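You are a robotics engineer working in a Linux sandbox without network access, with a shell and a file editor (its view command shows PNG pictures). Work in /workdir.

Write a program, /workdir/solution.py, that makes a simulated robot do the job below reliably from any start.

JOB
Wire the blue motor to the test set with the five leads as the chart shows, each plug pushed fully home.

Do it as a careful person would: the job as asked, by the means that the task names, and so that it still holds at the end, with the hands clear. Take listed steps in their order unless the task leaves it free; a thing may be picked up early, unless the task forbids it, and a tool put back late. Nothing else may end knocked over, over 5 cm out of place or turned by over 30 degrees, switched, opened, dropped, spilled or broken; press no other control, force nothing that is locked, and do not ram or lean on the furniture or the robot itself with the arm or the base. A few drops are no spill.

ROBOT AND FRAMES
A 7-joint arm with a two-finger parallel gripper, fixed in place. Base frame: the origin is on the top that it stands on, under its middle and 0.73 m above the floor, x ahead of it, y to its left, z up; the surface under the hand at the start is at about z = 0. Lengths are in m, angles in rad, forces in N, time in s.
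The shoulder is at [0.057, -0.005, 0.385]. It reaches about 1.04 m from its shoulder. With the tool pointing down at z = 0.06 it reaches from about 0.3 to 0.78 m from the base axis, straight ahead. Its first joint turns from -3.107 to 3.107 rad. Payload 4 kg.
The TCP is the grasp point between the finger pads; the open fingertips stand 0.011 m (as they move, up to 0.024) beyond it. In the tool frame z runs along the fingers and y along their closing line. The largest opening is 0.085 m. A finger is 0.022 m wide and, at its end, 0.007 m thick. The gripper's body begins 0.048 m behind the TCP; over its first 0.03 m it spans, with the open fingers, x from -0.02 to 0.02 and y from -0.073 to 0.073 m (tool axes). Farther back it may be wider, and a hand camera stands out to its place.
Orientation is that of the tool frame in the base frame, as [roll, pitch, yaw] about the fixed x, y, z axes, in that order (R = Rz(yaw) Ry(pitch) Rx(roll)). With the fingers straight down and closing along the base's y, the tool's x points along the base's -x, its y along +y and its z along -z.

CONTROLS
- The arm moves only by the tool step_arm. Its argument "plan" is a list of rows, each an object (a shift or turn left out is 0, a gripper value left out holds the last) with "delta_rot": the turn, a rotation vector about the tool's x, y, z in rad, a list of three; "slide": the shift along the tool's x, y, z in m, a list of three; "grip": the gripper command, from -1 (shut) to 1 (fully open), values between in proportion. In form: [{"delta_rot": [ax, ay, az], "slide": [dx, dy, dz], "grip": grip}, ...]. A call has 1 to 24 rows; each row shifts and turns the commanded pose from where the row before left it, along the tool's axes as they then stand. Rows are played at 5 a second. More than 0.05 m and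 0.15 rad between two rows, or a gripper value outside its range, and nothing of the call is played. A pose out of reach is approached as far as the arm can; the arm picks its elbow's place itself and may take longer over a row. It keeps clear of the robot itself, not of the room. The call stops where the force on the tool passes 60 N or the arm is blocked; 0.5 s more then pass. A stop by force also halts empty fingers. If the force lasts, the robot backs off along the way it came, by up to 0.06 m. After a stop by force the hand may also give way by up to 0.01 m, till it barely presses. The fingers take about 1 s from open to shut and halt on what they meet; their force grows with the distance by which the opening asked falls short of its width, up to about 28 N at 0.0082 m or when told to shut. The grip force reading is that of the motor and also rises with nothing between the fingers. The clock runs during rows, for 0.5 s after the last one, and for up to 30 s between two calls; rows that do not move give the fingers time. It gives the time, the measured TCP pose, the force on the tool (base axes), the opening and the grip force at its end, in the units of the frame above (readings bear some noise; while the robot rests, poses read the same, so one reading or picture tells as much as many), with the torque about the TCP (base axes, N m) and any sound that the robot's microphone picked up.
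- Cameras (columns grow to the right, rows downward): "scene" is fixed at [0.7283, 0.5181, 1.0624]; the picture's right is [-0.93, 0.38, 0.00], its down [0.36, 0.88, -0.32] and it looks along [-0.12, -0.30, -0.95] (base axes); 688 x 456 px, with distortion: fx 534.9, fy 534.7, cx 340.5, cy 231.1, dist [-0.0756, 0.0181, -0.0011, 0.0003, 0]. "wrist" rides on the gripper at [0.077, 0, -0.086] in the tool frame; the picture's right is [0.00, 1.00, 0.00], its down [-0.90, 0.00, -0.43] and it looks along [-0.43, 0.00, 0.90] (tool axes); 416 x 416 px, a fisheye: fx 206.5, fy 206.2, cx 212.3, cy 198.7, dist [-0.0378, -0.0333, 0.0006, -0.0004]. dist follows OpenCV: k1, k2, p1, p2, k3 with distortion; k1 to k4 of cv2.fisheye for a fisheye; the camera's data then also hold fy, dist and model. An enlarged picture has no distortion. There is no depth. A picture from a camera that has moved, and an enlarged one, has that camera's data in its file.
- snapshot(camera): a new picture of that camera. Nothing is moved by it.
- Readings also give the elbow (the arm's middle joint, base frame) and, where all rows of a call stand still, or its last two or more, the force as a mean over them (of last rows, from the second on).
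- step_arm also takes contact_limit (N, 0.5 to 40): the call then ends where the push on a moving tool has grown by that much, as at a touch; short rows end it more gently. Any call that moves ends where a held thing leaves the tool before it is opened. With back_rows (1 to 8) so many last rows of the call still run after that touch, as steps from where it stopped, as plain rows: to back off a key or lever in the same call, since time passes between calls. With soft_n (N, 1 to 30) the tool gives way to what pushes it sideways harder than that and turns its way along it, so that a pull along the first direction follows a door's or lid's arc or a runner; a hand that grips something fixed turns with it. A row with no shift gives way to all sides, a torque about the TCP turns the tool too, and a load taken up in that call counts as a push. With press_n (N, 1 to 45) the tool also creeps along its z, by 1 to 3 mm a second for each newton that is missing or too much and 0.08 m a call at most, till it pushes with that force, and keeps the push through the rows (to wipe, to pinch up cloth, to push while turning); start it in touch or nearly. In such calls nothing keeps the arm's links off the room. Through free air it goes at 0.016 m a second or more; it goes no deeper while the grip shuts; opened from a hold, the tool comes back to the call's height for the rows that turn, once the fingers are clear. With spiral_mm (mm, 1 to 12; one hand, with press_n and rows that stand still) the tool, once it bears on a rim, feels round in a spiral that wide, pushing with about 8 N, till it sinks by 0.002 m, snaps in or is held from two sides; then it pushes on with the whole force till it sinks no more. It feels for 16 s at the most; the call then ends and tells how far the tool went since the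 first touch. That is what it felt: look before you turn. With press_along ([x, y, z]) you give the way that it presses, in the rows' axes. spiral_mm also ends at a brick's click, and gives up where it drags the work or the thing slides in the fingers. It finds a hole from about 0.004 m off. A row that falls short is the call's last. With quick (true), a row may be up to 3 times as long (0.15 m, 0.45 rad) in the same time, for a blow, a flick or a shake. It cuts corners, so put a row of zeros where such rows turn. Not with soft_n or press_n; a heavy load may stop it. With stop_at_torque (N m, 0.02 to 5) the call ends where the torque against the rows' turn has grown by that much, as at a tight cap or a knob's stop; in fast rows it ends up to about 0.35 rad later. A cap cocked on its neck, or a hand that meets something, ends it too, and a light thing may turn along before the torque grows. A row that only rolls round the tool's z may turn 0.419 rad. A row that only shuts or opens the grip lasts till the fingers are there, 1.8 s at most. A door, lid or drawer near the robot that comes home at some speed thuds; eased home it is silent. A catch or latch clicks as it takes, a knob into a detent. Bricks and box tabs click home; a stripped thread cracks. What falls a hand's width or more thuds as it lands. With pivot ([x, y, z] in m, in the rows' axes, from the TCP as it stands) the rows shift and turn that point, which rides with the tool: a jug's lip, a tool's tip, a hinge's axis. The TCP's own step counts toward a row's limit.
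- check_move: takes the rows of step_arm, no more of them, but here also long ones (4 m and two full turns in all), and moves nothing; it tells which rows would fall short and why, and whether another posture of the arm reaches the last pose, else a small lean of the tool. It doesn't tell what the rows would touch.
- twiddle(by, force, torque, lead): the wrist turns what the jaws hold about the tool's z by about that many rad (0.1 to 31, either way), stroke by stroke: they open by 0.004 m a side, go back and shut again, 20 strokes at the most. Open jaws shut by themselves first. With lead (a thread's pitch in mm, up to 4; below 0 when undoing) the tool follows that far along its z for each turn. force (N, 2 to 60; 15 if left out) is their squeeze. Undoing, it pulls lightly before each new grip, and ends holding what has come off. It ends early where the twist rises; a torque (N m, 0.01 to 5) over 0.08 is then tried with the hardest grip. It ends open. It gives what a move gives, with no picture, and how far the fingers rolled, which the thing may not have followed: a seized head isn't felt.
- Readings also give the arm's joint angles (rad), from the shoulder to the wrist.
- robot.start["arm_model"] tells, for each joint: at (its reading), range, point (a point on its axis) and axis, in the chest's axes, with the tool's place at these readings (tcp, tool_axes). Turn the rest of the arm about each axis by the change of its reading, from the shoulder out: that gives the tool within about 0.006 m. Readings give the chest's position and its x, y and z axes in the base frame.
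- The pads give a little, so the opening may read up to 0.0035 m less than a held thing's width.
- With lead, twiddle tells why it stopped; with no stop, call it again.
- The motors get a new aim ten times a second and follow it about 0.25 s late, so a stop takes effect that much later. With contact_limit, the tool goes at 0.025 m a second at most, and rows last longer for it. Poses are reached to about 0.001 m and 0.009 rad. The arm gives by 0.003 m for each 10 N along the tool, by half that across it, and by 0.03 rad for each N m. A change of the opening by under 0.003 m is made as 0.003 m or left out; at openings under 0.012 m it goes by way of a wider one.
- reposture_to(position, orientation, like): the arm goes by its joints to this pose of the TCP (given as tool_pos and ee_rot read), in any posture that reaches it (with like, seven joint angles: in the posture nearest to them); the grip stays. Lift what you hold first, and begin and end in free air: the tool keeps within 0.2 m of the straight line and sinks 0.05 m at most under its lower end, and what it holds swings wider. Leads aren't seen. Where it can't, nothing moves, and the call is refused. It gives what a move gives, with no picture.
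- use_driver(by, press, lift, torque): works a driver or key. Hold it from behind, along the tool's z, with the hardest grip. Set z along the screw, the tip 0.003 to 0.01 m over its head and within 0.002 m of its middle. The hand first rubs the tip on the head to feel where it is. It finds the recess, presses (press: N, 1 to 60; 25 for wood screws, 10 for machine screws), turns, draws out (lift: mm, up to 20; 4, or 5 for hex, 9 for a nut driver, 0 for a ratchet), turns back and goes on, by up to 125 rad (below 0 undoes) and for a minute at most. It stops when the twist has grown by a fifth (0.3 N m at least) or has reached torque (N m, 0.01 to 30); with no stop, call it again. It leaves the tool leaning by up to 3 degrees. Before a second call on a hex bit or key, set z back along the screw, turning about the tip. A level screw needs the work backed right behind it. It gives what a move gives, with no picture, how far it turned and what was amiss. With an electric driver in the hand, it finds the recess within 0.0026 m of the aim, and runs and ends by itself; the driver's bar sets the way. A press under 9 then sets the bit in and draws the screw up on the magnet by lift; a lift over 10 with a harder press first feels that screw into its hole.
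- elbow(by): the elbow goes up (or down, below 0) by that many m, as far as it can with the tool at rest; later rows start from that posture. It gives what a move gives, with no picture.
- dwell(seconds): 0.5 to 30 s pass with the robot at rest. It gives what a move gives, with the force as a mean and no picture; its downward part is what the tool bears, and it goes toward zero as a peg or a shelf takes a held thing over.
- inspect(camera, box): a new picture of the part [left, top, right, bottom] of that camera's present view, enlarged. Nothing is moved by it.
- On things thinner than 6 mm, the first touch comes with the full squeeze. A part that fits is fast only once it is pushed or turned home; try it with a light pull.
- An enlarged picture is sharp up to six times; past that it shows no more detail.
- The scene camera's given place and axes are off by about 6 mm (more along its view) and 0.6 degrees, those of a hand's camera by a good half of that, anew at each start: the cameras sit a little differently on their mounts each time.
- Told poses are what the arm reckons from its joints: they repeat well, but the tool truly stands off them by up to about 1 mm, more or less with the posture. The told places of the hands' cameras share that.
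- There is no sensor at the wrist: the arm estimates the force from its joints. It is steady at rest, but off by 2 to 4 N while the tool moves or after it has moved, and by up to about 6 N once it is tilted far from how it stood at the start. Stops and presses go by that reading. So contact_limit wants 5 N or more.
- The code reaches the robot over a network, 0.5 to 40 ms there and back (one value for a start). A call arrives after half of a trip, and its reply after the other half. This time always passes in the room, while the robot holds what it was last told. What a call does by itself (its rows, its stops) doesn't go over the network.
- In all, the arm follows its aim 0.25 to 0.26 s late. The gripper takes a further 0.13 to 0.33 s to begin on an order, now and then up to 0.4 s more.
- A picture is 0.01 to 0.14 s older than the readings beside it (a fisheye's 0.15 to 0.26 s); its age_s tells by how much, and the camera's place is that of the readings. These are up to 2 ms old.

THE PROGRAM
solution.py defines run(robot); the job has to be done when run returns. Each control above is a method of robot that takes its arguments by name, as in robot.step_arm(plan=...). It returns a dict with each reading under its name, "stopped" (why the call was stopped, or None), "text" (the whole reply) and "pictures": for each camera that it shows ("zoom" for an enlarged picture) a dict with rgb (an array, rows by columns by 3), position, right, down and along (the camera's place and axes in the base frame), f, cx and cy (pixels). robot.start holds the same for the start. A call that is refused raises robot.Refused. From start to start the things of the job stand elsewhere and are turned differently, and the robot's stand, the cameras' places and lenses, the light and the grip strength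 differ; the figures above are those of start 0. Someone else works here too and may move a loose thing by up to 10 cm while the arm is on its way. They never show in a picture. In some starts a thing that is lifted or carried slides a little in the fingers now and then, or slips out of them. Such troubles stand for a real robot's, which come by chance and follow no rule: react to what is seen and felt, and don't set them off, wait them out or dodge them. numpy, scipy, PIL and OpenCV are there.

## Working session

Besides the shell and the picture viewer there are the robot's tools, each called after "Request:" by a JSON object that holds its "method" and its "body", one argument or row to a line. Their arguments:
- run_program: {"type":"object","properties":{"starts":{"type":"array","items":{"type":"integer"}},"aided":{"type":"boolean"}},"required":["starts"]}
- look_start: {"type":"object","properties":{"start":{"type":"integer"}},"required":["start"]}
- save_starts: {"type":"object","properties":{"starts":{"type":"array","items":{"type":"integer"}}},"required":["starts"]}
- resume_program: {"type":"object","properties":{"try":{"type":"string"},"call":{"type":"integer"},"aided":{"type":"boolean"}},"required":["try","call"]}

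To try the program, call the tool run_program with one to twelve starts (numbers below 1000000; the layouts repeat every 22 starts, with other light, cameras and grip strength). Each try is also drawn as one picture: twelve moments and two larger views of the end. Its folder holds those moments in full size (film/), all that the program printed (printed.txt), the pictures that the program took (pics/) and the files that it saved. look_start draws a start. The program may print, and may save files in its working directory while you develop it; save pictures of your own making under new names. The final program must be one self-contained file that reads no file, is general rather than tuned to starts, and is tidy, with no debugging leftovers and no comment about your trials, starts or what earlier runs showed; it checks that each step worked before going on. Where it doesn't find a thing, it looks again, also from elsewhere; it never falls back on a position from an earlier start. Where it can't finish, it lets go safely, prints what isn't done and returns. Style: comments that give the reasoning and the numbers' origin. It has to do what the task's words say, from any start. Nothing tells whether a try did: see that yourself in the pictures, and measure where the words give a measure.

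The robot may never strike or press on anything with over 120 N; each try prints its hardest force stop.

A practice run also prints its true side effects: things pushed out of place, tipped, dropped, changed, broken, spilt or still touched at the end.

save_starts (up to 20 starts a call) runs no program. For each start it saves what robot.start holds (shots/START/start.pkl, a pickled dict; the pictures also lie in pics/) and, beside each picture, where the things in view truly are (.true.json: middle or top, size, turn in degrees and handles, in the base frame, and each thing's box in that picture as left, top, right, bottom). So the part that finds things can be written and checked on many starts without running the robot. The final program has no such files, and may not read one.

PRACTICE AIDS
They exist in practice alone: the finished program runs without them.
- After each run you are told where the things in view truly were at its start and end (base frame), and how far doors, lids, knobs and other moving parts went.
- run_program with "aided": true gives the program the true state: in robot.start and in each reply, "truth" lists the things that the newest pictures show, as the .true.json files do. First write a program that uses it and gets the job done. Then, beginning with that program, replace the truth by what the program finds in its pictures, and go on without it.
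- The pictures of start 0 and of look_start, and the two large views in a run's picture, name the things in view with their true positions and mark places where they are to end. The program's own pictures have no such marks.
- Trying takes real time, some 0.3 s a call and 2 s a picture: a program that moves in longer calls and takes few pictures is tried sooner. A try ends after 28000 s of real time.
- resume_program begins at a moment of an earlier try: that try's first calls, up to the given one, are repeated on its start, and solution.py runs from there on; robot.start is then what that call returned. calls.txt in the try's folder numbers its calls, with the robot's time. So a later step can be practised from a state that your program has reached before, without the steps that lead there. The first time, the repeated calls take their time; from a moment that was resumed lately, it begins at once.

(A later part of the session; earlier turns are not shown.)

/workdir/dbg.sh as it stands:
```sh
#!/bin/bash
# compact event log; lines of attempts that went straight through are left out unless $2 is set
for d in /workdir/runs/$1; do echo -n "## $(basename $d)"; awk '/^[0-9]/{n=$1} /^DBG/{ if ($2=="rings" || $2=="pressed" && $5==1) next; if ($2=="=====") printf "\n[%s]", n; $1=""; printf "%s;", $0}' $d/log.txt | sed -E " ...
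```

```bash
cd /workdir; cat src/e_job.py
```

```text
# ---------------------------------------------------------------- the job

HOVER = 0.045           # height above a grip for the last look
LOOK_GAP = 0.04         # the fingers leave the plug and its surroundings in view
ROOM = 0.004            # between hand and device, twice the error of their poses
HIGH = PIN + 0.095      # height above a seat at which the pin passes over the arches of seated cables
OVER = PIN + 0.06       # height above a seat from which the rings are measured
BACK_OFF = frame((0, 0, -0.04))     # along the fingers, this takes the pads off a seated plug


class Grip:
    """A way to take a lying plug, or a piece of its cable.

    The pads meet it `back` behind its front face, tilted by `tilt` toward the camera's
    side (the pin's, unless `flip`) and rolled by `roll` about the plug.  They open to
    `gap`, and their lowest corner comes down to `floor` above the bench.
    """

    def __init__(self, back, gap, tilt=np.pi / 2 - SLANT, roll=0.0, flip=False, floor=0.0):
        self.back, self.gap, self.tilt, self.roll, self.flip, self.floor = back, gap, tilt, roll, flip, floor

    def pose(self, plug):
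        sink = (plug[2, 3] - self.floor - (self.gap / 2 + PAD_THICK) * abs(np.sin(self.roll))) / np.cos(self.roll)
        # The plug's axis cuts a chord off the pad's lowest corner; its middle is the grip point.
        slope = np.tan(max(self.tilt, 1e-3))
        ahead = (min(sink / slope, 2 * PAD_HALF) - sink * slope) / 2
        point = np.array([-PAD_HALF, 0, TIP_Z]) + turn([0, -self.tilt, 0]) @ (ahead, 0, -sink)
        rotation = turn(plug[:3, 2] * self.roll) @ hand_rotation(bearing(plug[:3, 2]) + np.pi * self.flip, self.tilt)
        return frame(apply(plug, (0, 0, -self.back)) - rotation @ point, rotation)

    def along(self):
        """The stretch of the plug beside which the pads are lower than a cable's top."""
        reach = 0.0055 if self.tilt > 0.5 else PAD_HALF
        return -self.back + np.linspace(-reach, reach, 12)

    def lands_free(self, plug):
        """Whether the pads come down on bare bench, and shut without catching a cable."""
        across = np.arange(plug.pose[2, 3] + 0.0025, self.gap / 2 + PAD_THICK + 0.0005, 0.001)
        return plug.view.clutter(plug.pose, np.r_[across, -across], self.along(), but=plug.colour) < 0.85

    def is_crossed(self, plug):
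        """Whether another cable lies across the plug just there."""
        return plug.view.clutter(plug.pose, (-0.003, 0.0, 0.003), self.along(), but=plug.colour) > 0.85


# Grips from which a plug can go straight into its socket.  Nearer than 0.018 m to the
# front the pads would meet the panel, farther than 0.024 m they would leave the body.
FINE_GRIPS = [Grip(back, gap) for gap in (0.022, 0.018) for back in (0.021, 0.024, 0.018)]
# Grips that only serve to move a plug to a bare spot, the best first.  A tilt adds reach,
# a roll leans the hand off a device, and a floor keeps the pads above cables.
TILTS = ((0, False), (20, False), (0, True), (20, True), (35, False), (10, False), (48, False), (35, True))
BODY_GRIPS = [Grip(back, 0.018, rad(tilt), rad(roll), flip, floor)
              for rolls, floor in (((0,), 0.0), ((12, -12), 0.0), ((0,), 0.0045))
              for tilt, flip in TILTS for back in (0.015, 0.023, 0.008) for roll in rolls if tilt <= 35 or not floor]
# A hand that stands askew to the plug gets past a corner.  The plug is then 0.028 m across,
# and the pads either turn it straight or hold it by its ends.
ASKEW = rad(30)
ASKEW_GRIPS = [Grip(0.012, 0.034, rad(tilt), rad(roll)) for tilt, roll in ((0, 0), (20, 0), (12, 0), (30, 0), (0, 12), (0, -12))]
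CABLE_GRIPS = [Grip(0.0, 0.013, rad(tilt), flip=flip) for tilt, flip in TILTS[:5]]


class Wiring(Cell):
    def __init__(self, robot):
        super().__init__(robot)
        self.trail = []         # while a lead is held: the poses that lead back to where it lay
        self.misses = []        # tool poses of grips that didn't work

    def has_missed(self, pose):
        return any(distance < 0.007 and angle < 0.2 for distance, angle in (apart(pose, miss) for miss in self.misses))

    def tether_allows(self, colour, points, length):
        """Whether the points are in reach of that much cable from the lead's seated plug, if it has one."""
        tops = [apply(device.socket(name), UP * (BODY + TAPER)) for device in self.devices
                for name, wired in device.wired.items() if wired == colour]
        # The bends at both ends and round the devices take up 0.08 m.
        return np.all([np.linalg.norm(points - top, axis=-1) < length - 0.08 for top in tops], axis=0)

    def is_overhung(self, points):
        """Whether wired leads hang over the points.  They would close over a hand there, and hook it as it rose."""
        u, v, _ = self.on_bench(points).T
        motor, test_set = (self.on_bench(device.pose[:3, 3]) for device in self.devices)
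        return (bool(set(self.motor.wired.values()) & set(self.test_set.wired.values()))
                & (u > motor[0] - 0.03) & (u < test_set[0] + 0.03) & (v < max(motor[1], test_set[1]) + 0.15))

    def is_fenced_in(self, plug):
        """Whether a wired lead is seen to pass before the plug, or within 0.025 m of it."""
        strip = self.bench @ frame(self.on_bench(plug.middle))
        points = apply(strip, list(itertools.product(np.arange(-0.025, 0.026, 0.002), np.arange(-0.025, 0.1, 0.002), [0])))
        return any(self.overview.picture.sample(points[None], self.overview.solid[colour])[0][self.overview.sees(points)].max(initial=0) > 0.5
                   for colour in set(self.motor.wired.values()) & set(self.test_set.wired.values()))

    def neighbours_clear(self, grip, plug):
        """The least distance from the hand, in the grip's pose, to other loose plugs."""
        boxes = [box for other in self.loose if np.linalg.norm(other.middle - plug[:3, 3]) < 0.15
                 for box in other.boxes()]
        return hand_clearance(boxes, [grip.pose(plug)], grip.gap).min() if boxes else 1.0

    def descent(self, grip, plug):
        """The way down to a grip and the hand's least distance to the devices on it."""
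        pose = grip.pose(plug)
        way = [aloft(pose), shifted(pose, UP * HOVER), pose]
        boxes = self.obstacles()
        return way, min(hand_clearance(boxes, in_steps(way[0], way[1:2]), LOOK_GAP).min(),
                        hand_clearance(boxes, in_steps(way[1], way[2:], step=0.015), grip.gap).min())

    def is_feasible(self, grip, piece, least=ROOM):
        way, room = self.descent(grip, piece.pose)
        return room > least and self.arm.best_merit(way, self.obstacles() + [BENCH]) > 0

    def seats(self, device, socket, held):
        """The plug's poses at home, with the tool's, in which the hand clears seated plugs.

        The hand always leans back: at the front or sides its camera would hook a cable.
        """
        for lean in rad([-90, -75, -105, -60, -120, -45]):
            home = device.socket(socket) @ frame(rotation=hand_rotation(lean, 0))
            seat = home @ inverse(held)
            way = in_steps(shifted(seat, UP * OVER), [seat, seat @ BACK_OFF], step=0.01)
            if hand_clearance(self.obstacles() + [BENCH], way, 0.02).min() > 0.001:
                yield lean, seat

    def sweep(self, device, seat):
        """Poses with the pin just clear of the panel, from behind the socket to before it.

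        Seated cables arch over their neighbours, and would get pinched under a plug that
        came straight down.  Coming from behind, the plug pushes them away to the front.
        """
        poses = [shifted(seat, UP * (PIN + 0.0015) + device.pose[:3, 1] * v) for v in (-0.025, -0.018, -0.01, 0, 0.009)]
        free = np.minimum(*(hand_clearance(self.obstacles(), [shifted(pose, UP * z) for pose in poses], 0.013)
                            for z in (0.0, OVER - PIN)))
        return [pose for pose, room in zip(poses, free) if room > 0.003] or poses[3:4]

    def run_in(self, device, seat):
        """The way to above a seat; the plug comes in from the front, trailing its cable."""
        front, behind = shifted(seat, UP * HIGH + device.pose[:3, 1] * 0.09), self.sweep(device, seat)[0]
        return [front, raised_to(behind, front[2, 3]), raised_to(behind, seat[2, 3] + OVER)]

    def carries(self, lift, device, seat, held):
        """Ways that begin with the poses of the lift and end above a seat."""
        front, *rest = self.run_in(device, seat)
        for swing, rise in ((0.5, 0.6), (0.2, 0.85), (0.0, 0.85), (0.2, 1.2)):
            middle = frame(blend(lift[-1], front, 0.6)[:3, 3], blend(lift[-1], front, swing)[:3, :3])
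            middle[2, 3] = lift[-1][2, 3] + rise * (front[2, 3] - lift[-1][2, 3])
            way = [*lift, middle, front, *rest]
            poses = in_steps(way[0], way[1:], step=0.02)
            tips = np.array([apply(pose @ held, (0, 0, PIN)) for pose in poses])
            if min(hand_clearance(self.obstacles(), poses, 0.013).min(), clearance(self.obstacles(), tips).min()) > 0.003:
                yield way

    def routes(self, grip, plug, device, socket, rearing=0.0):
        """Whole ways from a grip to the socket, each with the hand's lean there and the carry.

        The plug may first rear up by an angle.  A cable that lies across its own then slides
        off, instead of being scooped up by the arch that forms behind an upright plug.
        """
        start = grip.pose(plug)
        held = inverse(start) @ plug
        lift = [plug @ frame((up, 0, -back), turn([0, part * rearing, 0])) @ inverse(held)
                for up, back, part in (((0.015, 0, 0), (0.08, 0.01, 0.6), (0.16, 0.06, 1)) if rearing else [(0.03, 0, 0)])]
        for lean, seat in self.seats(device, socket, held):
            for carry in itertools.islice(self.carries(lift, device, seat, held), 2):
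                yield [start] + carry + [self.sweep(device, seat)[0], seat, seat @ BACK_OFF], lean, carry

    def rearings(self, plug):
        """The angles by which a plug may rear up, the best first; not where a cable would slide off the bench."""
        behind = np.arange(-0.15, -BODY, 0.002)
        is_overlaid = self.overview.clutter(plug.pose, np.linspace(-0.012, 0.012, 13), behind, but=plug.colour) > 0.5
        is_inland = self.on_bench(apply(plug.pose, behind[:, None] * UP))[:, 1].max() < -0.07
        return rad([25, 15, 0] if is_overlaid and is_inland else [0])

    def approach(self, lead_in, routes):
        """Go to the start of `lead_in` in a posture that does for it and one of the routes; returns that, or None."""
        for least in (0.55, 0.3, 0.0):
            for route in routes:
                if self.arm.travel(lead_in + route[0], self.obstacles() + [BENCH], least):
                    return route
        return None

    def take(self, plug, device, socket):
        """Take a plug where it lies, if it can go straight to its socket from there.

        Returns its pose in the hand, the hand's lean at the socket and the carry, or None.
        """
        def suits(grip):
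            # A neighbour that is brushed by a millimetre just rolls aside.
            return (grip.lands_free(plug) and not grip.is_crossed(plug) and not self.has_missed(grip.pose(plug.pose))
                    and self.neighbours_clear(grip, plug.pose) > -0.001 and self.descent(grip, plug.pose)[1] > 0.005)

        grip = next(filter(suits, FINE_GRIPS), None)
        for rearing in self.rearings(plug) if grip else ():
            route = self.approach(self.descent(grip, plug.pose)[0], list(self.routes(grip, plug.pose, device, socket, rearing)))
            if route:
                self.debug(*(("rear", np.degrees(rearing).round()) if rearing else ("rings",)))
                return self.pick_up(self.look_again(plug, grip), grip), *route[1:]
        self.debug("noroute" if grip else "nogrip", [(int(g.lands_free(plug)), int(g.is_crossed(plug)), round(1000 * self.neighbours_clear(g, plug.pose)), round(1000 * self.descent(g, plug.pose)[1])) for g in FINE_GRIPS[3:4]])
        return None

    def look_again(self, plug, grip):
        """From above the plug: go down till the camera is close, and return the plug's exact pose."""
        self.arm.open_to(LOOK_GAP)
        self.arm.move([shifted(grip.pose(plug.pose), UP * HOVER)])
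        self.arm.rest()
        view = self.close_view(plug)
        pose = fit_outline(view.picture, plug.pose)
        if view.shows_body(plug.colour, pose):
            return pose
        if not hidden(view.picture.pose[:3, 3], apply(plug.pose, [(0, 0, 0), (0, 0, -BODY)]), self.obstacles()).any():
            raise Trouble(f"the {plug.colour} plug is not where it was")
        self.debug("blind")
        return plug.pose        # something hides it from here, so the look from aloft has to do

    def shut_on(self, piece, grip):
        """From just above a plug or a piece of cable: go down and shut.  Returns its pose in the hand."""
        arm, pose = self.arm, grip.pose(piece)
        # A touch on the bench fixes the plug's depth in the pads better than the told pose does.
        arm.attempt([shifted(pose, -UP * (0.0 if grip.floor else 0.004))], step=0.004, contact_limit=7)
        if arm.pose[2, 3] - pose[2, 3] > 0.0028:
            raise Trouble("the fingers landed on something")
        arm.open_to(0)
        self.trail = [arm.pose]
        if not -0.002 < arm.gap - 2 * piece[2, 3] < (0.017 if grip in ASKEW_GRIPS else 0.002):
            raise Trouble("the fingers didn't get the lead alone")
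        return inverse(pose) @ piece

    def pick_up(self, piece, grip):
        arm, pose = self.arm, grip.pose(piece)
        self.misses.append(pose)
        arm.open_to(grip.gap)
        arm.move([shifted(pose, UP * 0.03)])
        arm.settle_at(shifted(pose, UP * 0.016))
        held = self.shut_on(piece, grip)
        self.misses.pop()
        return held

    def carry(self, way):
        self.trail += way
        self.arm.move(way, step=0.025, angle=0.1)

    def lower(self, pose):
        self.arm.attempt([shifted(pose, UP * 0.001)], step=0.005, contact_limit=7)

    def let_go(self):
        self.arm.open_to(min(self.arm.gap + 0.009, FULL_GAP))
        self.trail = []
        self.arm.attempt([shifted(self.arm.pose, UP * 0.03)], step=0.015)

    def bare_spots(self, plug, device, socket):
        """Poses near the plug from which it could go straight to its socket, the best first."""
        way_out = bearing(self.bench[:3, 0]) + (np.pi if device is self.motor else 0)
        shifts = np.arange(-0.2, 0.201, 0.01)
        trials = np.array(list(itertools.product(shifts, shifts, rad([0, 15, -15, 30, -30]))))
        fronts = apply(flat_frame(*plug.pose[:3, 3], way_out), trials * (1, 1, 0))
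        pins = np.c_[np.cos(way_out + trials[:, 2]), np.sin(way_out + trials[:, 2]), np.zeros(len(trials))]
        # The pads need 0.02 m to each side of the body, the pin and the tail half as much.
        along, need = np.array([(0.012, 0.01), (-0.008, 0.017), (-0.02, 0.021), (-0.032, 0.019), (-0.05, 0.008)]).T
< truncated lines 258-395 >
...AD_HALF, PAD_HALF) for y in (-PAD_THICK, PAD_THICK)])
        # The hand shows its narrow side to what is in the way.  It draws the plug's middle
        # away from that, or else its front a longer way along it.
        for back, stroke, sides in ((0.02, 0.035, (180, 0)), (0.006, 0.065, (90, -90, 60, -60))):
            point = apply(plug.pose, (0, 0, -back)) * (1, 1, 0)
            gain = openness(point + stroke * outs) - openness(point)
            # A lean takes the hand off the obstacle, and a slant adds reach.
            for slant, i, lean, side, behind in itertools.product(
                    rad([0, 12, -12, 25, -25, 40, -40]), [i for i in np.argsort(-gain)[:5] if gain[i] > 0.015],
                    rad([0, 15, 30, 40]), rad(sides), (0.01, 0.013, 0.017, 0.022, 0.027)):
                rotation = turn(outs[i] * slant) @ turn(np.cross(UP, outs[i]) * lean) @ hand_rotation(towards[i] + side, 0)
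                tips = corners @ rotation.T
                lead = tips @ (0.1 * outs[i] - UP)
                corner = tips[lead > lead.max() - 0.001].mean(0)        # the lowest of the leading edge
                start = frame(point - behind * outs[i] - corner, rotation)
                way = [aloft(start), shifted(start, UP * 0.02), start, shifted(start, outs[i] * (behind + stroke))]
                if (hand_clearance(boxes, [start], 0.0).min() > 0.003
                        and hand_clearance(plug.boxes(), in_steps(way[1], way[2:3], step=0.004), 0.0).min() > 0.0015
                        and hand_clearance(boxes, in_steps(way[0], way, step=0.015), 0.0).min() > 0.003):
                    yield way

    def rake(self, plug):
        """Draw out a plug that lies too near to something for any grip; False if it doesn't, or can't be."""
        if any(self.is_feasible(grip, piece) for grip, piece, _ in self.body_holds(plug) if not grip.floor):
            return False
        arm = self.arm
        for way in self.rakes(plug):
            if not self.has_missed(way[2]) and arm.travel(way, self.obstacles() + [BENCH]):
                self.misses.append(way[2])
                arm.open_to(0)
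                arm.move(way[1:2])
                arm.settle_at(way[1])
                arm.attempt([shifted(way[2], -UP * 0.003)], step=0.004, contact_limit=7)
                height = arm.pose[2, 3] - way[2][2, 3]
                self.debug("rake", round(height, 4), self.on_bench(plug.middle)[:2].round(2).tolist())
                # It clears the bench by 0.001 m; if it has landed on the lead, it bears on that by as much.
                lift = UP * (height + (0.001 if height < 0.003 else -0.001))
                arm.attempt([shifted(pose, lift) for pose in way[2:]], step=0.005, contact_limit=15)
                return True
        return False

    def held_pose(self, meant):
        """The plug's pose in the hand as the camera sees it now, and how well that fits."""
        plug = self.arm.pose @ meant
        picture = self.enlarge(apply(plug, plug_patch((-0.012, 0.012), (-BODY - 0.014, PIN + 0.008))))
        plug, fit = fit_held(picture, plug)
        return inverse(self.arm.pose) @ plug, fit

    def remeasure(self, device, socket):
        """Correct the device's pose by its free rings, seen in the posture in which the plug goes in."""
        free = sorted(device.free_sockets(),
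                      key=lambda name: np.linalg.norm(np.subtract(device.sockets[name], device.sockets[socket])))[:3]
        picture, rings = self.read_rings(device, 0.005, free)
        if not rings and len(free) < 3:     # cables may hide the last ones; the pin will tell
            self.debug("norings")
            return
        slack = np.array([0.003, 0.003, 0.0005, 0.001, 0.001, 0.005])
        pose, misfit = fit_panel(picture, device, rings, slack) if rings else (None, np.inf)
        if misfit > 0.0004:
            device.may_have_moved = True
            raise Trouble(f"the sockets of the {device.name} are not where they were")
        self.debug("rings", list(rings), device.socket(socket), pose @ frame((*device.sockets[socket], 0)))
        device.pose = pose

    def enter(self, device, seat):
        """Put the pin into the hole, and tell whether it went in; `seat` is the tool's pose with the plug home."""
        arm, sweep = self.arm, self.sweep(device, seat)
        if not arm.attempt([shifted(sweep[0], UP * 0.004)], step=0.005, contact_limit=15):
            return False
        arm.attempt([sweep[0], sweep[-1]], step=0.005, contact_limit=8)
        # The hole takes a pin from 0.0015 m off, and the camera is least sure along its view, which
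        # runs along v.  The pin hops from place to place, since dragging it would swing the plug.
        for u, v in ((0, 0), (0, 0.002), (0, -0.002), (0.0018, 0), (-0.0018, 0), (0, 0.004), (0, -0.004)):
            over = shifted(seat, device.pose[:3, :3] @ (u, v, PIN + 0.002))
            arm.settle_at(over)
            # The pin slides in for 0.009 m against 6 N at most, so more force means it is on the rim.
            arm.attempt([shifted(over, -UP * 0.01)], step=0.002, contact_limit=10)
            depth = PIN + seat[2, 3] - arm.pose[2, 3]
            self.debug("hop", round(depth * 1000, 1))
            if depth > 0.003:
                return True
            arm.attempt([raised_to(arm.pose, over[2, 3])], step=0.004)
        return False

    def push_home(self):
        """Push the entered plug till its catch snaps, and tell whether it did."""
        arm, start = self.arm, self.arm.pose
        # The catch takes about 18 N, and the outstretched arm gives by up to 0.015 m under 30 N.
        arm.attempt([shifted(start, -UP * 0.032)], step=0.002, contact_limit=28)
        self.debug("push", "snap" in arm.sounds, round((arm.pose[2, 3] - start[2, 3]) * 1000, 1))
        # In giving, the arm also presses sideways, which can wedge the pin.  Small circles free it.
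        for radius, force in ((0.001, 25), (0.0018, 28), (0.0012, 33)):
            if "snap" in arm.sounds or arm.pose[2, 3] < start[2, 3] - 0.014:
                break
            circle = [shifted(arm.pose, radius * np.array([np.cos(part), np.sin(part), 0])) for part in rad(np.arange(0, 360, 45))]
            arm.play(arm.rows([arm.pose] + circle + [arm.pose]), press_n=force, press_along=(start[:3, :3].T @ -UP).tolist())
            self.debug("circle", "snap" in arm.sounds, round((arm.pose[2, 3] - start[2, 3]) * 1000, 1), arm.force.tolist())
        if "snap" not in arm.sounds:
            return False
        # At a stop the hand gives way, and can draw the plug back by 0.002 m.  So the last push
        # has no stop, and is eased off before the fingers open.
        for force in (20, 4):
            arm.play([{}] * 3, press_n=force, press_along=(start[:3, :3].T @ -UP).tolist())
            self.debug("pressed", round((arm.pose[2, 3] - start[2, 3]) * 1000, 1), round(arm.force[2]), arm.sounds.count("snap"))
        return True

    def draw_out(self, seat):
        """Draw the pin straight out; never so hard that the device, of 50 N, comes along."""
        arm = self.arm
        arm.attempt([shifted(arm.pose, UP * 0.002)], step=0.002)
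        drawn = arm.attempt([raised_to(arm.pose, seat[2, 3] + PIN + 0.012)], step=0.003, contact_limit=30)
        self.debug("drawn", drawn, arm.force.tolist(), arm.gap)
        return drawn and arm.gap > 0.011

    def leave_in(self, colour, device, socket):
        self.arm.open_to(0.022)
        self.trail, device.wired[socket] = [], colour
        self.arm.attempt([self.arm.pose @ BACK_OFF], step=0.02)

    def wire(self, colour, device, socket, meant, lean, carry):
        """Take the plug in the hand to its socket and push it home; `meant` is its pose in the hand."""
        arm = self.arm
        self.carry(carry)
        for _ in range(3):
            arm.rest()
            self.remeasure(device, socket)
            held, fit = self.held_pose(meant)
            self.debug("over", round(np.degrees(rotvec((inverse(meant) @ held)[:3, :3])[1]), 1), round(fit, 1), meant, held)
            # The hand makes up for the plug's swing, so that the pin goes in upright.
            seat = device.socket(socket) @ frame(rotation=hand_rotation(lean, 0)) @ inverse(held)
            # A plug with all its rims in sight fits by 4 or more.
            if fit < 2.5 or apart(meant, held)[1] > rad(15) or hand_clearance(self.obstacles(), [seat], 0.013).min() < -0.001:
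                raise Trouble("the plug has slid in the fingers")
            arm.sounds = ""
            has_snapped = self.enter(device, seat) and self.push_home()
            if has_snapped or not self.draw_out(seat):
                self.leave_in(colour, device, socket)
                if not has_snapped:     # either its catch holds it after all, or it has slipped out of the fingers
                    self.check_sockets(device)
                return
            arm.move([raised_to(arm.pose, carry[-1][2, 3]), carry[-1]], step=0.02)
        device.may_have_moved = True
        raise Trouble("the plug doesn't go home")

    def hauls(self, device, socket):
        """Ways to unplug a lead, lift it and lay it along the front of the bench, toward the other device.

        Each is the way to the grip, the way up, the way down, and what wire() needs to put the plug back.
        """
        outward = 1 if device is self.test_set else -1
        along, u = bearing(self.bench[:3, 0]), self.on_bench(device.pose[:3, 3])[0]
        for height, span, beyond, twist in itertools.product((0.58, 0.52), (0.61, 0.53), (0.1, 0.03, -0.04), rad([90, 60, 30])):
            # The loose plug touches down 0.09 m from the edge, clear of the wired leads.
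            foot = apply(self.bench, (u + outward * beyond, -0.09, 0))
            spot = lying_plug(*(foot - outward * span * self.bench[:3, 0])[:2], along + np.pi * (outward > 0))
            end = FINE_GRIPS[0].pose(spot)
            held = inverse(end) @ spot
            top = frame(foot + UP * height, hand_rotation(along - np.pi / 2 - outward * twist, 0)) @ inverse(held)
            down = [shifted(end, UP * 0.08 - spot[:3, 2] * 0.1), shifted(end, UP * 0.015 - spot[:3, 2] * 0.01), end]
            if hand_clearance(self.obstacles(), in_steps(top, down), 0.022).min() > 0.01:
                for lean, seat in self.seats(device, socket, held):
                    run_in = self.run_in(device, seat)
                    yield ([aloft(seat @ BACK_OFF), seat @ BACK_OFF, seat], [shifted(seat, UP * HIGH), run_in[0], top],
                           down, (held, lean, run_in))

    def lay_afresh(self, colour, device, socket):
        """Bring a lead's loose plug into the open by lifting the lead from its seated end till it dangles."""
        arm = self.arm
        self.rise()
        del device.wired[socket]
        hauls = [(sum(haul[:3], []), haul) for haul in self.hauls(device, socket)]
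        haul = self.approach([], hauls)
        device.wired[socket] = colour
        if not haul:
            raise Trouble(f"the {colour} lead can't be laid afresh")
        (_, before, seat), up, down, way_back = haul[1]
        arm.open_to(0.022)
        arm.move([before])
        arm.attempt([seat], step=0.005, contact_limit=12)
        arm.open_to(0)
        if abs(arm.gap - 2 * PLUG_RADIUS) > 0.002 or not self.draw_out(seat):
            self.leave_in(colour, device, socket)
            raise Trouble(f"the {colour} plug doesn't come out")
        del device.wired[socket]
        self.trail = down[::-1]
        # A free lead weighs under 1 N; the limit is set by the force reading's drift.
        if not arm.attempt(up, step=0.005, angle=0.02, contact_limit=14) and arm.gap > 0.011:
            self.wire(colour, device, socket, *way_back)
            raise Trouble(f"the {colour} lead is caught")
        arm.move(down[:-1], step=0.02, angle=0.08)
        self.lower(down[-1])
        self.let_go()

    def recover(self):
        """Take a lead that is still held back to where it lay, and free the hand."""
        arm = self.arm
        if self.trail and arm.gap > 0.002:
            trail = self.trail[:1] + in_steps(self.trail[0], self.trail[1:], step=0.01)
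            nearest = int(np.argmin([apart(arm.pose, pose)[0] for pose in trail]))
            if nearest < 2 or arm.attempt(trail[nearest - 1:0:-1], step=0.005, angle=0.03, contact_limit=18):
                self.lower(trail[0])
            self.let_go()
        self.trail = []
        self.rise()

    def connect(self, colour, device, socket, failures, is_last_resort):
        """One attempt to get a plug of that colour into the socket, or at least nearer to that."""
        if device.may_have_moved:
            self.find_again(device)
        plug = self.find_plug(colour, device)
        is_overhung = self.is_overhung(plug.middle)
        if is_overhung and self.is_fenced_in(plug) and not is_last_resort:
            raise OutOfReach(f"the {colour} plug lies under the wired leads")
        # An overhung plug is first moved into the open, unless its cable keeps drawing it back.
        taken = (not is_overhung or failures >= 3) and self.take(plug, device, socket)
        if not taken and not self.rake(plug):
            taken = self.take_aside(plug, device, socket, may_spring=failures % 2 == 1)
        if taken:
            self.wire(colour, device, socket, *taken)

    def trouble_in(self, step, *arguments):
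        """Do a step.  If it goes wrong, free the hand and return the trouble; otherwise None."""
        try:
            step(*arguments)
        except Trouble as trouble:
            self.debug("TROUBLE", trouble)
            self.recover()
            return trouble
        return None

    def wire_lead(self, colour):
        # The test set comes first, as its lower panel takes up too little cable to drag the other plug.
        ends, failures, dead_ends = list(zip((self.test_set, self.motor), CHART[colour])), 0, 0
        for _ in range(18):
            open_ends = [(device, socket) for device, socket in ends if socket not in device.wired]
            if not open_ends or dead_ends >= 5:
                return
            self.debug("=====", colour, open_ends[0][0].name)
            trouble = self.trouble_in(self.connect, colour, *open_ends[0], failures, dead_ends >= 2)
            failures = 0 if open_ends[0][1] in open_ends[0][0].wired else failures + 1
            if isinstance(trouble, OutOfReach) or failures >= 7:
                failures, dead_ends = 0, dead_ends + 1
                if len(open_ends) == 1 and dead_ends < 5:
                    self.debug("afresh")
                    self.trouble_in(self.lay_afresh, colour, *next(end for end in ends if end not in open_ends))
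                # Either way the other end has the next turn.
                ends = open_ends[::-1] if len(open_ends) == 2 else ends

    def debug(self, *a):
        pass
```

```bash
cd /workdir; sed -n 256,398p src/e_job.py
```

```text
        # The pads need 0.02 m to each side of the body, the pin and the tail half as much.
        along, need = np.array([(0.012, 0.01), (-0.008, 0.017), (-0.02, 0.021), (-0.032, 0.019), (-0.05, 0.008)]).T
        points = fronts[:, None] + along[:, None] * pins[:, None]
        spare = (self.overview.bare_radius(points, plug.colour) - need).min(1)
        inland = -self.on_bench(points)[..., 1].max(1)
        # Sideways is best: forward drags the cable, and back lays it in loops.  But a plug that is
        # turned springs back unless the bend behind it is drawn out.  Every grip reaches from 0.33 to 0.76 m.
        ahead = trials[:, 0] - 0.08 * np.clip(abs(wrap(plug.yaw - way_out)) - rad(25), 0, 1)
        radius = np.linalg.norm(fronts, axis=1)
        merit = (np.minimum(spare, 0.012) - 0.08 * np.hypot(1.2 * ahead, trials[:, 1]) - 0.008 * np.abs(trials[:, 2])
                 + 0.15 * np.minimum(inland, 0.09) - 0.05 * np.abs(radius - np.clip(radius, 0.33, 0.76)))
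        # A lead that is loose at both ends may slide off the bench if its slack bulges over the edge.
        is_fast = any(plug.colour in each.wired.values() for each in self.devices)
        slack = 0.2 if is_fast else -self.on_bench(plug.middle)[1] - 0.02
        allowed = ((spare > -0.003) & (inland > 0.045) & (trials[:, 0] > -slack) & ~self.is_overhung(fronts)
                   & self.tether_allows(plug.colour, points[:, -1], CABLE_LENGTH)
                   & (np.hypot(*trials[:, :2].T) + 0.05 * np.abs(trials[:, 2]) > 0.015))
        grip, judged = FINE_GRIPS[0], []
        for i in np.flatnonzero(allowed)[np.argsort(-merit[allowed])]:
            spot = lying_plug(*fronts[i, :2], way_out + trials[i, 2])
            if (all(np.linalg.norm(fronts[i] - other) > 0.035 for other in judged)
                    and hand_clearance(self.obstacles(), [grip.pose(spot)], grip.gap).min() > 0.015):
                judged.append(fronts[i])
                if any(self.arm.best_merit(way, self.obstacles() + [BENCH]) > 0.25
                       for way, _, _ in self.routes(grip, spot, device, socket)):
                    yield spot

    @staticmethod
    def body_holds(plug):
        """Ways to take a plug: each is a grip, what it takes, and how far that lies behind the plug's front."""
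        turned = [Plug(plug.colour, after(plug.pose, np.eye(6)[3] * yaw), plug.likeness, plug.view) for yaw in (ASKEW, -ASKEW)]
        return [(grip, plug, 0.0) for grip in BODY_GRIPS] + [(grip, piece, 0.0) for grip in ASKEW_GRIPS for piece in turned]

    def holds(self, plug, sure_only=False):
        """Ways to take a lead in order to move its plug, the surest first."""
        @functools.lru_cache(maxsize=None)
        def risk(hold):
            grip, piece, back = hold
            tight = max(0.0, 1 - self.descent(grip, piece.pose)[1] / ROOM)
            return (max(0.0, 0.001 - self.neighbours_clear(grip, piece.pose)) / 0.001 + 3 * grip.is_crossed(piece)
                    + (1 + 2.5 * grip.tilt if grip.floor else 3 * (not grip.lands_free(piece)))
                    + 4 * self.has_missed(grip.pose(piece.pose)) + (5 * back + (back / 0.13) ** 2) * (1 + grip.tilt)
                    + 1.5 * (grip in ASKEW_GRIPS) + (1 + 2 * tight if tight else 0)
                    + 3 * grip.tilt * self.is_overhung(plug.middle))

        def feasible(hold):
            return self.is_feasible(*hold[:2], least=0.0005)

        holds = sorted(self.body_holds(plug), key=risk)
        yield from filter(feasible, [hold for hold in holds if risk(hold) < 2])
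        if sure_only:
            return
        holds = [hold for hold in holds if risk(hold) >= 2]
        holds += [(grip, piece, back) for back, piece in self.look_along(plug)[1::2] for grip in CABLE_GRIPS
                  if not self.is_overhung(piece.pose[:3, 3])]
        yield from filter(feasible, sorted(holds, key=risk))

    def moves(self, plug, spots):
        """Pairs of a hold and a spot.  As a last resort the plug is only shifted, which takes less reach."""
        holds, again = itertools.tee(self.holds(plug))
        yield from ((hold, spot) for hold in holds for spot in spots)
        yield from ((hold, lying_plug(*spot[:2, 3], hold[1].yaw)) for hold in again for spot in spots)

    def way_aside(self, grip, piece, back, spot):
        """The way on which a hold brings its plug to the spot, or None."""
        start, end = grip.pose(piece.pose), grip.pose(spot @ frame((piece.pose[2, 3] - spot[2, 3], 0, -back)))
        if back:
            # Hanging by its cable the plug touches down pin first, and is laid as the hand goes back.
            over = shifted(end, UP * (back + PIN) + spot[:3, 2] * (back + PIN))
            way = [shifted(start, UP * 0.02), raised_to(blend(start, over, 0.5), over[2, 3] + 0.015),
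                   shifted(over, UP * 0.01), shifted(end, UP * 0.015), end]
            ways = [way] if self.tether_allows(piece.colour, over[:3, 3], CABLE_LENGTH + 0.06 - back) else []
        else:
            # The last bit goes pin first, which lays the cable straight behind the plug.
            before = shifted(end, UP * 0.025 - spot[:3, 2] * 0.02)
            ways = [[shifted(start, UP * 0.025), before, shifted(end, UP * 0.01), end],
                    [aloft(start), aloft(before), before, shifted(end, UP * 0.01), end]]
        least = min(ROOM, self.descent(grip, piece.pose)[1] - 0.001)
        return next((way for way in ways
                     if hand_clearance(self.obstacles(), in_steps(way[0], way, step=0.02), grip.gap).min() > least), None)

    @staticmethod
    def pivot(grip, spot):
        """Poses from a grip on the plug at the spot to the first fine grip, with the pads just off the bench."""
        stages = np.linspace(*[(each.back, each.gap, each.tilt, each.roll) for each in (grip, FINE_GRIPS[0])], 4)
        return [shifted(Grip(*stage).pose(spot), UP * 0.002) for stage in stages[1:]]

    def regrip(self, grip, spot):
        """Change to a fine grip.  The pads stay round the plug, or its cable would swing it back."""
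        fine, before = FINE_GRIPS[0], None
        for _ in range(5):
            self.arm.open_to(0.017)
            self.arm.move(self.pivot(grip, spot))
            meant = self.shut_on(spot, fine)
            slip = (inverse(meant) @ self.held_pose(meant)[0])[2, 3]
            self.debug("slip", round(slip * 1000, 1))
            if -0.0028 < slip < 0.0035:
                return meant
            # A bent cable walks the plug by about the same way each time that the pads open.
            found = spot @ frame(UP * slip)
            walk = 0.0 if before is None else (inverse(before) @ found)[2, 3]
            grip, spot, before = fine, found @ frame(UP * 0.8 * walk), found
        raise Trouble("the cable keeps drawing the plug out of the pads")

    def take_aside(self, plug, device, socket, may_spring):
        """Move a plug to a bare spot.  Returns as take() does; None if the plug had to be let go there.

        If its cable may make it spring back, the holds that needn't let go of it come first.
        """
        spots = list(itertools.islice(self.bare_spots(plug, device, socket), 4))
        firm = itertools.product(itertools.islice(self.holds(plug, sure_only=True), 9 * may_spring), spots[:2])
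        for may_let_go, moves in ((False, firm), (True, self.moves(plug, spots))):
            for (grip, piece, back), spot in moves:
                down, way = self.descent(grip, piece.pose)[0], self.way_aside(grip, piece, back, spot)
                if not way:
                    continue
                route = None if piece is not plug or grip.flip else self.approach(
                    down + way + self.pivot(grip, spot), list(self.routes(FINE_GRIPS[0], spot, device, socket))[:3])
                if route or may_let_go and self.arm.travel(down + way, self.obstacles() + [BENCH]):
                    self.debug("rough", vars(grip), self.on_bench([plug.pose[:3, 3], piece.pose[:3, 3], spot[:3, 3]])[:, :2].round(2).tolist())
                    self.pick_up(self.look_again(plug, grip) if piece is plug else piece.pose, grip)
                    self.carry(way[:-1])
                    self.lower(way[-1])
                    if route:
                        self.trail = [way[-1]]
                        return self.regrip(grip, spot), *route[1:]
                    self.let_go()
                    return None
        raise OutOfReach(f"there is no way to get at the {plug.colour} plug")

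    def rakes(self, plug):
        """Ways on which the shut fingers come down behind a plug and draw it into the open."""
        def openness(points):
            # Inside a radius of 0.33 m the arm has to fold too tightly for most grips.
            return clearance(boxes, points) + 0.5 * np.minimum(np.linalg.norm(points, axis=-1), 0.33)

        boxes = self.obstacles()
        towards = bearing(self.bench[:3, 1]) + rad(np.arange(0, 360, 20))
        outs = np.c_[np.cos(towards), np.sin(towards), np.zeros(len(towards))]
        corners = np.array([(x, y, TIP_Z) for x in (-PAD_HALF, PAD_HALF) for y in (-PAD_THICK, PAD_THICK)])
        # The hand shows its narrow side to what is in the way.  It draws the plug's middle
        # away from that, or else its front a longer way along it.
        for back, stroke, sides in ((0.02, 0.035, (180, 0)), (0.006, 0.065, (90, -90, 60, -60))):
```

```bash
cd /workdir; cat src/f_job.py; ./dbg.sh '062_start52' | tail -80
```

```text
# ---------------------------------------------------------------- a lead that runs under a device

# In the motor's frame: where its shaft is gripped, and what it tips over when that is raised:
# the rear edge of its feet and then, from 5.4 degrees on, the rim of its fan cover.
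SHAFT, TOE, HEEL = np.array([(-0.105, 0, -0.0785), (0.052, 0, -0.138), (0.105, 0, -0.133)])
OFF_SHAFT = frame((0, 0, -0.028))
TOE_PITCH = rad(5.4)
HIGH_PITCH = rad(16)    # the feet clear a cable by 0.005 m
LOW_PITCH = rad(7.5)    # they just clear the bench, and the fan cover leans less toward the test set
SWING = rad(48)         # takes all of the front foot behind the line of the motor's axis, or nearly


def about(point, vector):
    return frame(point) @ frame(rotation=turn(vector)) @ frame(-point)


def tipped(pitch, swing):
    """The motor's motion, in its own frame, as its shaft is raised and swung toward the back."""
    on_toes = about(TOE, (0, min(pitch, TOE_PITCH), 0))
    heel, more = apply(on_toes, HEEL), max(0.0, pitch - TOE_PITCH)
    # On its rim it can roll; rolled back till the far foot touches, the near one is twice as high.
    rolled = frame((0, (HEEL - SHAFT)[2] * more, 0)) @ about(SHAFT, (more, 0, 0))
    return about(heel, UP * swing) @ about(heel, (0, more, 0)) @ on_toes @ rolled


class Job(Wiring):
    def pinned(self):
        """The colour of a lead that runs between the motor's feet, where no plug can pass; or None."""
        for plug in self.overlook(*self.lookouts(self.motor)[0]):
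            pieces = list(self.overview.cable(plug))
            u, v, _ = apply(inverse(self.motor.pose), (pieces[-1][1] if pieces else plug).pose[:3, 3])
            # A cable that goes round the feet keeps 0.05 m or more from the motor's axis.
            if -0.125 < u < 0 and abs(v) < 0.04:
                return plug.colour
        return None

    def lifts(self, swing, top):
        """Ways to tip the motor to the pitch `top` and set it down turned by the swing, or else by most of it.

        Each is the turn and the tool's poses.  The motor is too heavy to lift, but its shaft
        end weighs 22 N.  The hand comes from the front, so that one finger lies under the
        shaft, and leans over the motor, away from the robot's stand.
        """
        others = STAND + self.backdrop + self.test_set.boxes() + self.test_set.plug_boxes() + [BENCH]
        # The stand's box is 0.008 m too large; some of that is kept in hand for the way back.
        room = -0.005 if swing > 0 else -0.008
        # Roll toward the front, lean, and the shaft's depth between the pads; all clear the terminal box.
        for part, (roll, lean, depth) in itertools.product((1.0, 0.9, 0.8, 0.7), ((55, 10, 0.02), (52, 10, 0.016))):
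            rotation = turn([-rad(roll), 0, 0]) @ hand_rotation(np.pi, rad(lean))
            grip = frame(SHAFT - rotation @ (0, 0, TIP_Z - depth), rotation)
            pitches = [0, TOE_PITCH / 2, *np.linspace(TOE_PITCH, top, 3)]
            stages = [*((pitch, 0) for pitch in pitches), *((top, turned) for turned in np.linspace(0, part * swing, 4)),
                      *((pitch, part * swing) for pitch in pitches[-2::-1])]
            way = [self.motor.pose @ tipped(*stage) @ grip for stage in stages]
            # Aloft the hand leans farther over the motor, or the wrist would pass too near to the shoulder.
            leaning = frame(rotation=rotation.T @ turn([0, rad(18), 0]) @ rotation)
            first, last = way[0] @ OFF_SHAFT, way[-1] @ OFF_SHAFT
            way = [aloft(first @ leaning), first, *way, last, aloft(last @ leaning)]
            if hand_clearance(others, in_steps(way[0], way, step=0.015), 0.013).min() > room:
                yield way, part * swing

    def swing_motor(self, swing, pitch):
        """Raise the motor by its shaft, turn it about its fan cover, and see where it stands."""
        arm = self.arm
        self.rise()
        arm.open_to(0.028)
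        lift = next((lift for lift in self.lifts(swing, pitch) if arm.travel(lift[0], self.obstacles() + [BENCH])), None)
        if not lift:
            raise Trouble("the motor's shaft is out of reach")
        (above, before, grip, *way, _, beyond), turned = lift
        self.debug("lift", np.degrees(turned).round(), np.degrees(np.arccos(-grip[2, 2])).round())
        arm.move([before])
        if arm.attempt([grip], step=0.005, contact_limit=10):
            arm.open_to(0)
            # The arm sags by 0.012 m under the load, so each stage is aimed from where the last ended.
            for pose in way:
                if arm.gap > 0.008:     # the shaft is 0.012 m thick
                    arm.attempt([pose], step=0.005, angle=0.03)
                    self.debug("stage", np.round((arm.pose[:3, 3] - pose[:3, 3]) * 1000).astype(int), np.round(arm.force).astype(int), arm.gap, arm.reading["stopped"] or "")
            self.debug("set down", arm.force.tolist(), arm.gap)
            arm.open_to(0.028)
            self.motor.pose, above = self.motor.pose @ tipped(0, turned), beyond
            self.test_set.may_have_moved = True     # the fan cover can brush it
        arm.attempt([arm.pose @ OFF_SHAFT, above], step=0.015)
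        self.find_again(self.motor)

    def turn_motor(self, yaw, pitch):
        """Turn the motor till its axis has that bearing."""
        for _ in range(3):
            swing = wrap(yaw - bearing(self.motor.pose[:3, 0]))
            self.debug("=====", "turn", np.degrees(swing).round(), self.motor.pose[:3, 3].round(4))
            if abs(swing) < rad(7):
                return
            self.trouble_in(self.swing_motor, swing, pitch)

    def free_lead(self):
        """If the motor stands over a lead: turn it off that, wire the lead, and turn it back."""
        colour, yaw = self.pinned(), bearing(self.motor.pose[:3, 0])
        if colour:
            self.turn_motor(yaw + SWING, HIGH_PITCH)
            self.wire_lead(colour)
            self.turn_motor(yaw, LOW_PITCH)

    def footing(self):
        return flat_frame(*self.test_set.pose[:2, 3], 0.0, bearing(self.test_set.pose[:3, 0]))

    def shove(self, *shifts):
        """Move the arm's aim through the shifts.  Against a load the tool lags it by 0.001 m for each N."""
        self.arm.attempt([shifted(self.arm.pose, shift) for shift in shifts], step=0.004)
        self.debug("shove", (self.arm.pose[:3, 3] * 1000).round().astype(int), self.arm.force.round().astype(int), (self.arm.reading["stopped"] or "")[:30])

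    @contextlib.contextmanager
    def at_wall(self, u, side, lean):
        """Have the shut fingertips high on the test set's front (side 1) or rear (-1) wall."""
        arm, footing = self.arm, self.footing()
        # Tilted into line with the forearm, the hand spares the weak joints of the wrist.
        rotation = turn([-lean, 0, 0]) @ turn([0, -rad(25), 0]) @ hand_rotation(np.pi / 2, 0)
        tip = rotation @ (-side * PAD_HALF, 0, TIP_Z)
        off, on, beyond = (footing @ frame((u, side * v, 0.053) - tip, rotation) for v in (0.082, 0.07, 0.02))
        self.rise()
        arm.open_to(0)
        if not arm.travel([aloft(off), off, beyond], self.obstacles() + [BENCH]):
            raise Trouble("the test set's wall is out of reach")
        arm.move([off])
        unloaded = arm.force
        arm.attempt([on], step=0.004)
        yield unloaded
        # The lag has to be taken back before the fingers come off the wall.
        outward, end = side * footing[:3, 1], arm.pose[:3, 3]
        for _ in range(6):
            if (arm.pose[:3, 3] - end) @ outward < 0.006:
                self.shove(0.012 * outward - 0.002 * UP)

    def heave_set(self):
        """Slide the test set 0.04 m back with its front raised, so that a cable under it stays behind.

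        It is too large to grip and weighs 60 N.  But a finger that rises as it pushes takes 18 N of
        that by friction, which tips it onto its rear edge.  The chart stands 0.07 m behind it.
        """
        along, front = self.footing()[:3, :2].T
        # The leaning hand gives toward the motor, so it aims a little the other way.
        with self.at_wall(0.014, 1, rad(15)) as unloaded:
            wall = self.arm.pose[:3, 3]
            # The finger holds only under nearly the 29 N that slide the tipped set.
            for _ in range(4):
                lack = 28 - (self.arm.force - unloaded) @ front
                if lack > 2 and (wall - self.arm.pose[:3, 3]) @ front < 0.008:
                    self.shove(-front * 0.0007 * lack)
            self.shove(*(back * (0.2 * along - front) + up * UP for back, up in ((0.003, 0.007), (0.015, 0.019), (0.038, 0.021))))
            self.debug("shot")

    def return_set(self, home):
        """Push the test set forward from behind; a cable under it goes along."""
        offset = inverse(home) @ self.footing()
        # A push at u turns it by about u / 0.008 rad for each metre.
        u = np.clip(0.008 * bearing(offset[:3, 0]) / min(offset[1, 3], -0.005), -0.09, 0.09)
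        # It may leap by 0.01 m as it breaks free, so the aim is short.
        shift = apply(home, (u, -0.075, 0)) - apply(self.footing(), (u, -0.07, 0))
        way = shift / np.linalg.norm(shift)
        with self.at_wall(u, -1, 0.0):
            goal = self.arm.pose[:3, 3] + shift
            for _ in range(10):
                left = (goal - self.arm.pose[:3, 3]) @ way
                if left > 0.003:
                    self.shove(min(left, 0.014) * way + 0.001 * UP)

    def walk_set(self):
        """If the test set stands on a lead: walk it off that, to and fro, and leave it where it stood."""
        home, height = self.footing(), self.test_set.pose[2, 3]
        # A cable under it raises its middle by 0.003 m, and that is measured to 0.001 m.
        if height < SET_HEIGHT + 0.0018:
            return
        heaves = 6
        for _ in range(20):
            ends = apply(inverse(home) @ self.footing(), [(-0.12, 0, 0), (0.12, 0, 0)])
            self.debug("=====", "set", (ends[:, :2] * 1000).round().astype(int).tolist(), (self.test_set.pose[2, 3] * 1000).round(1))
            if ends[:, 1].min() < -0.018:
                self.trouble_in(self.return_set, home)
            elif heaves:
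                # Once it has sunk by half of that, no more than a corner is left on the cable.
                heaves = 0 if self.test_set.pose[2, 3] < height - 0.0016 else heaves - 1
                self.trouble_in(self.heave_set)
            else:
                return
            self.trouble_in(self.find_again, self.test_set)

    def unwired(self):
        return [f"{colour} lead to {socket} of the {device.name}" for colour, sockets in CHART.items()
                for device, socket in zip((self.test_set, self.motor), sockets) if socket not in device.wired]

    def work(self):
        if all(self.trouble_in(self.survey) for _ in range(3)):
            return
        self.walk_set()
        for _ in range(2):
            self.trouble_in(self.free_lead)
            # Lead by lead: a cable that is fast at both ends can't be swept away by the next.
            for colour in CHART:
                self.wire_lead(colour)
            for device in self.devices:
                self.trouble_in(self.check_sockets, device)
            if not self.unwired():
                break
        self.rise()


def run(robot):
    job = Job(robot)
    try:
        job.work()
    except robot.Refused as refusal:
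        print("The robot refused a call:", refusal)
        with contextlib.suppress(robot.Refused):
            job.recover()
    for connection in job.unwired():
        print("Not done:", connection)
## 062_start52
[87] black set; rough[.23,-.21]; slip -1.3; over 4.6 5.3; hop 1.6; hop .7; hop 5.3; push T -13.6;
[145] black motor; rough[-.39,-.2];
[318] green set; rear 25.0; over 2.6 6.1; hop 5.7; push T -11.5;
[588] red motor; !! the fingers didnt get the lead alone;
[626] red motor; rough[-.32,-.23]; slip -3.3; slip -2.6; over -14.8 4.5; hop 6.3; push F -7.4; circle F -10.8; circle T -12.8;
[709] END 10 t 1071.8 real 1390;
```

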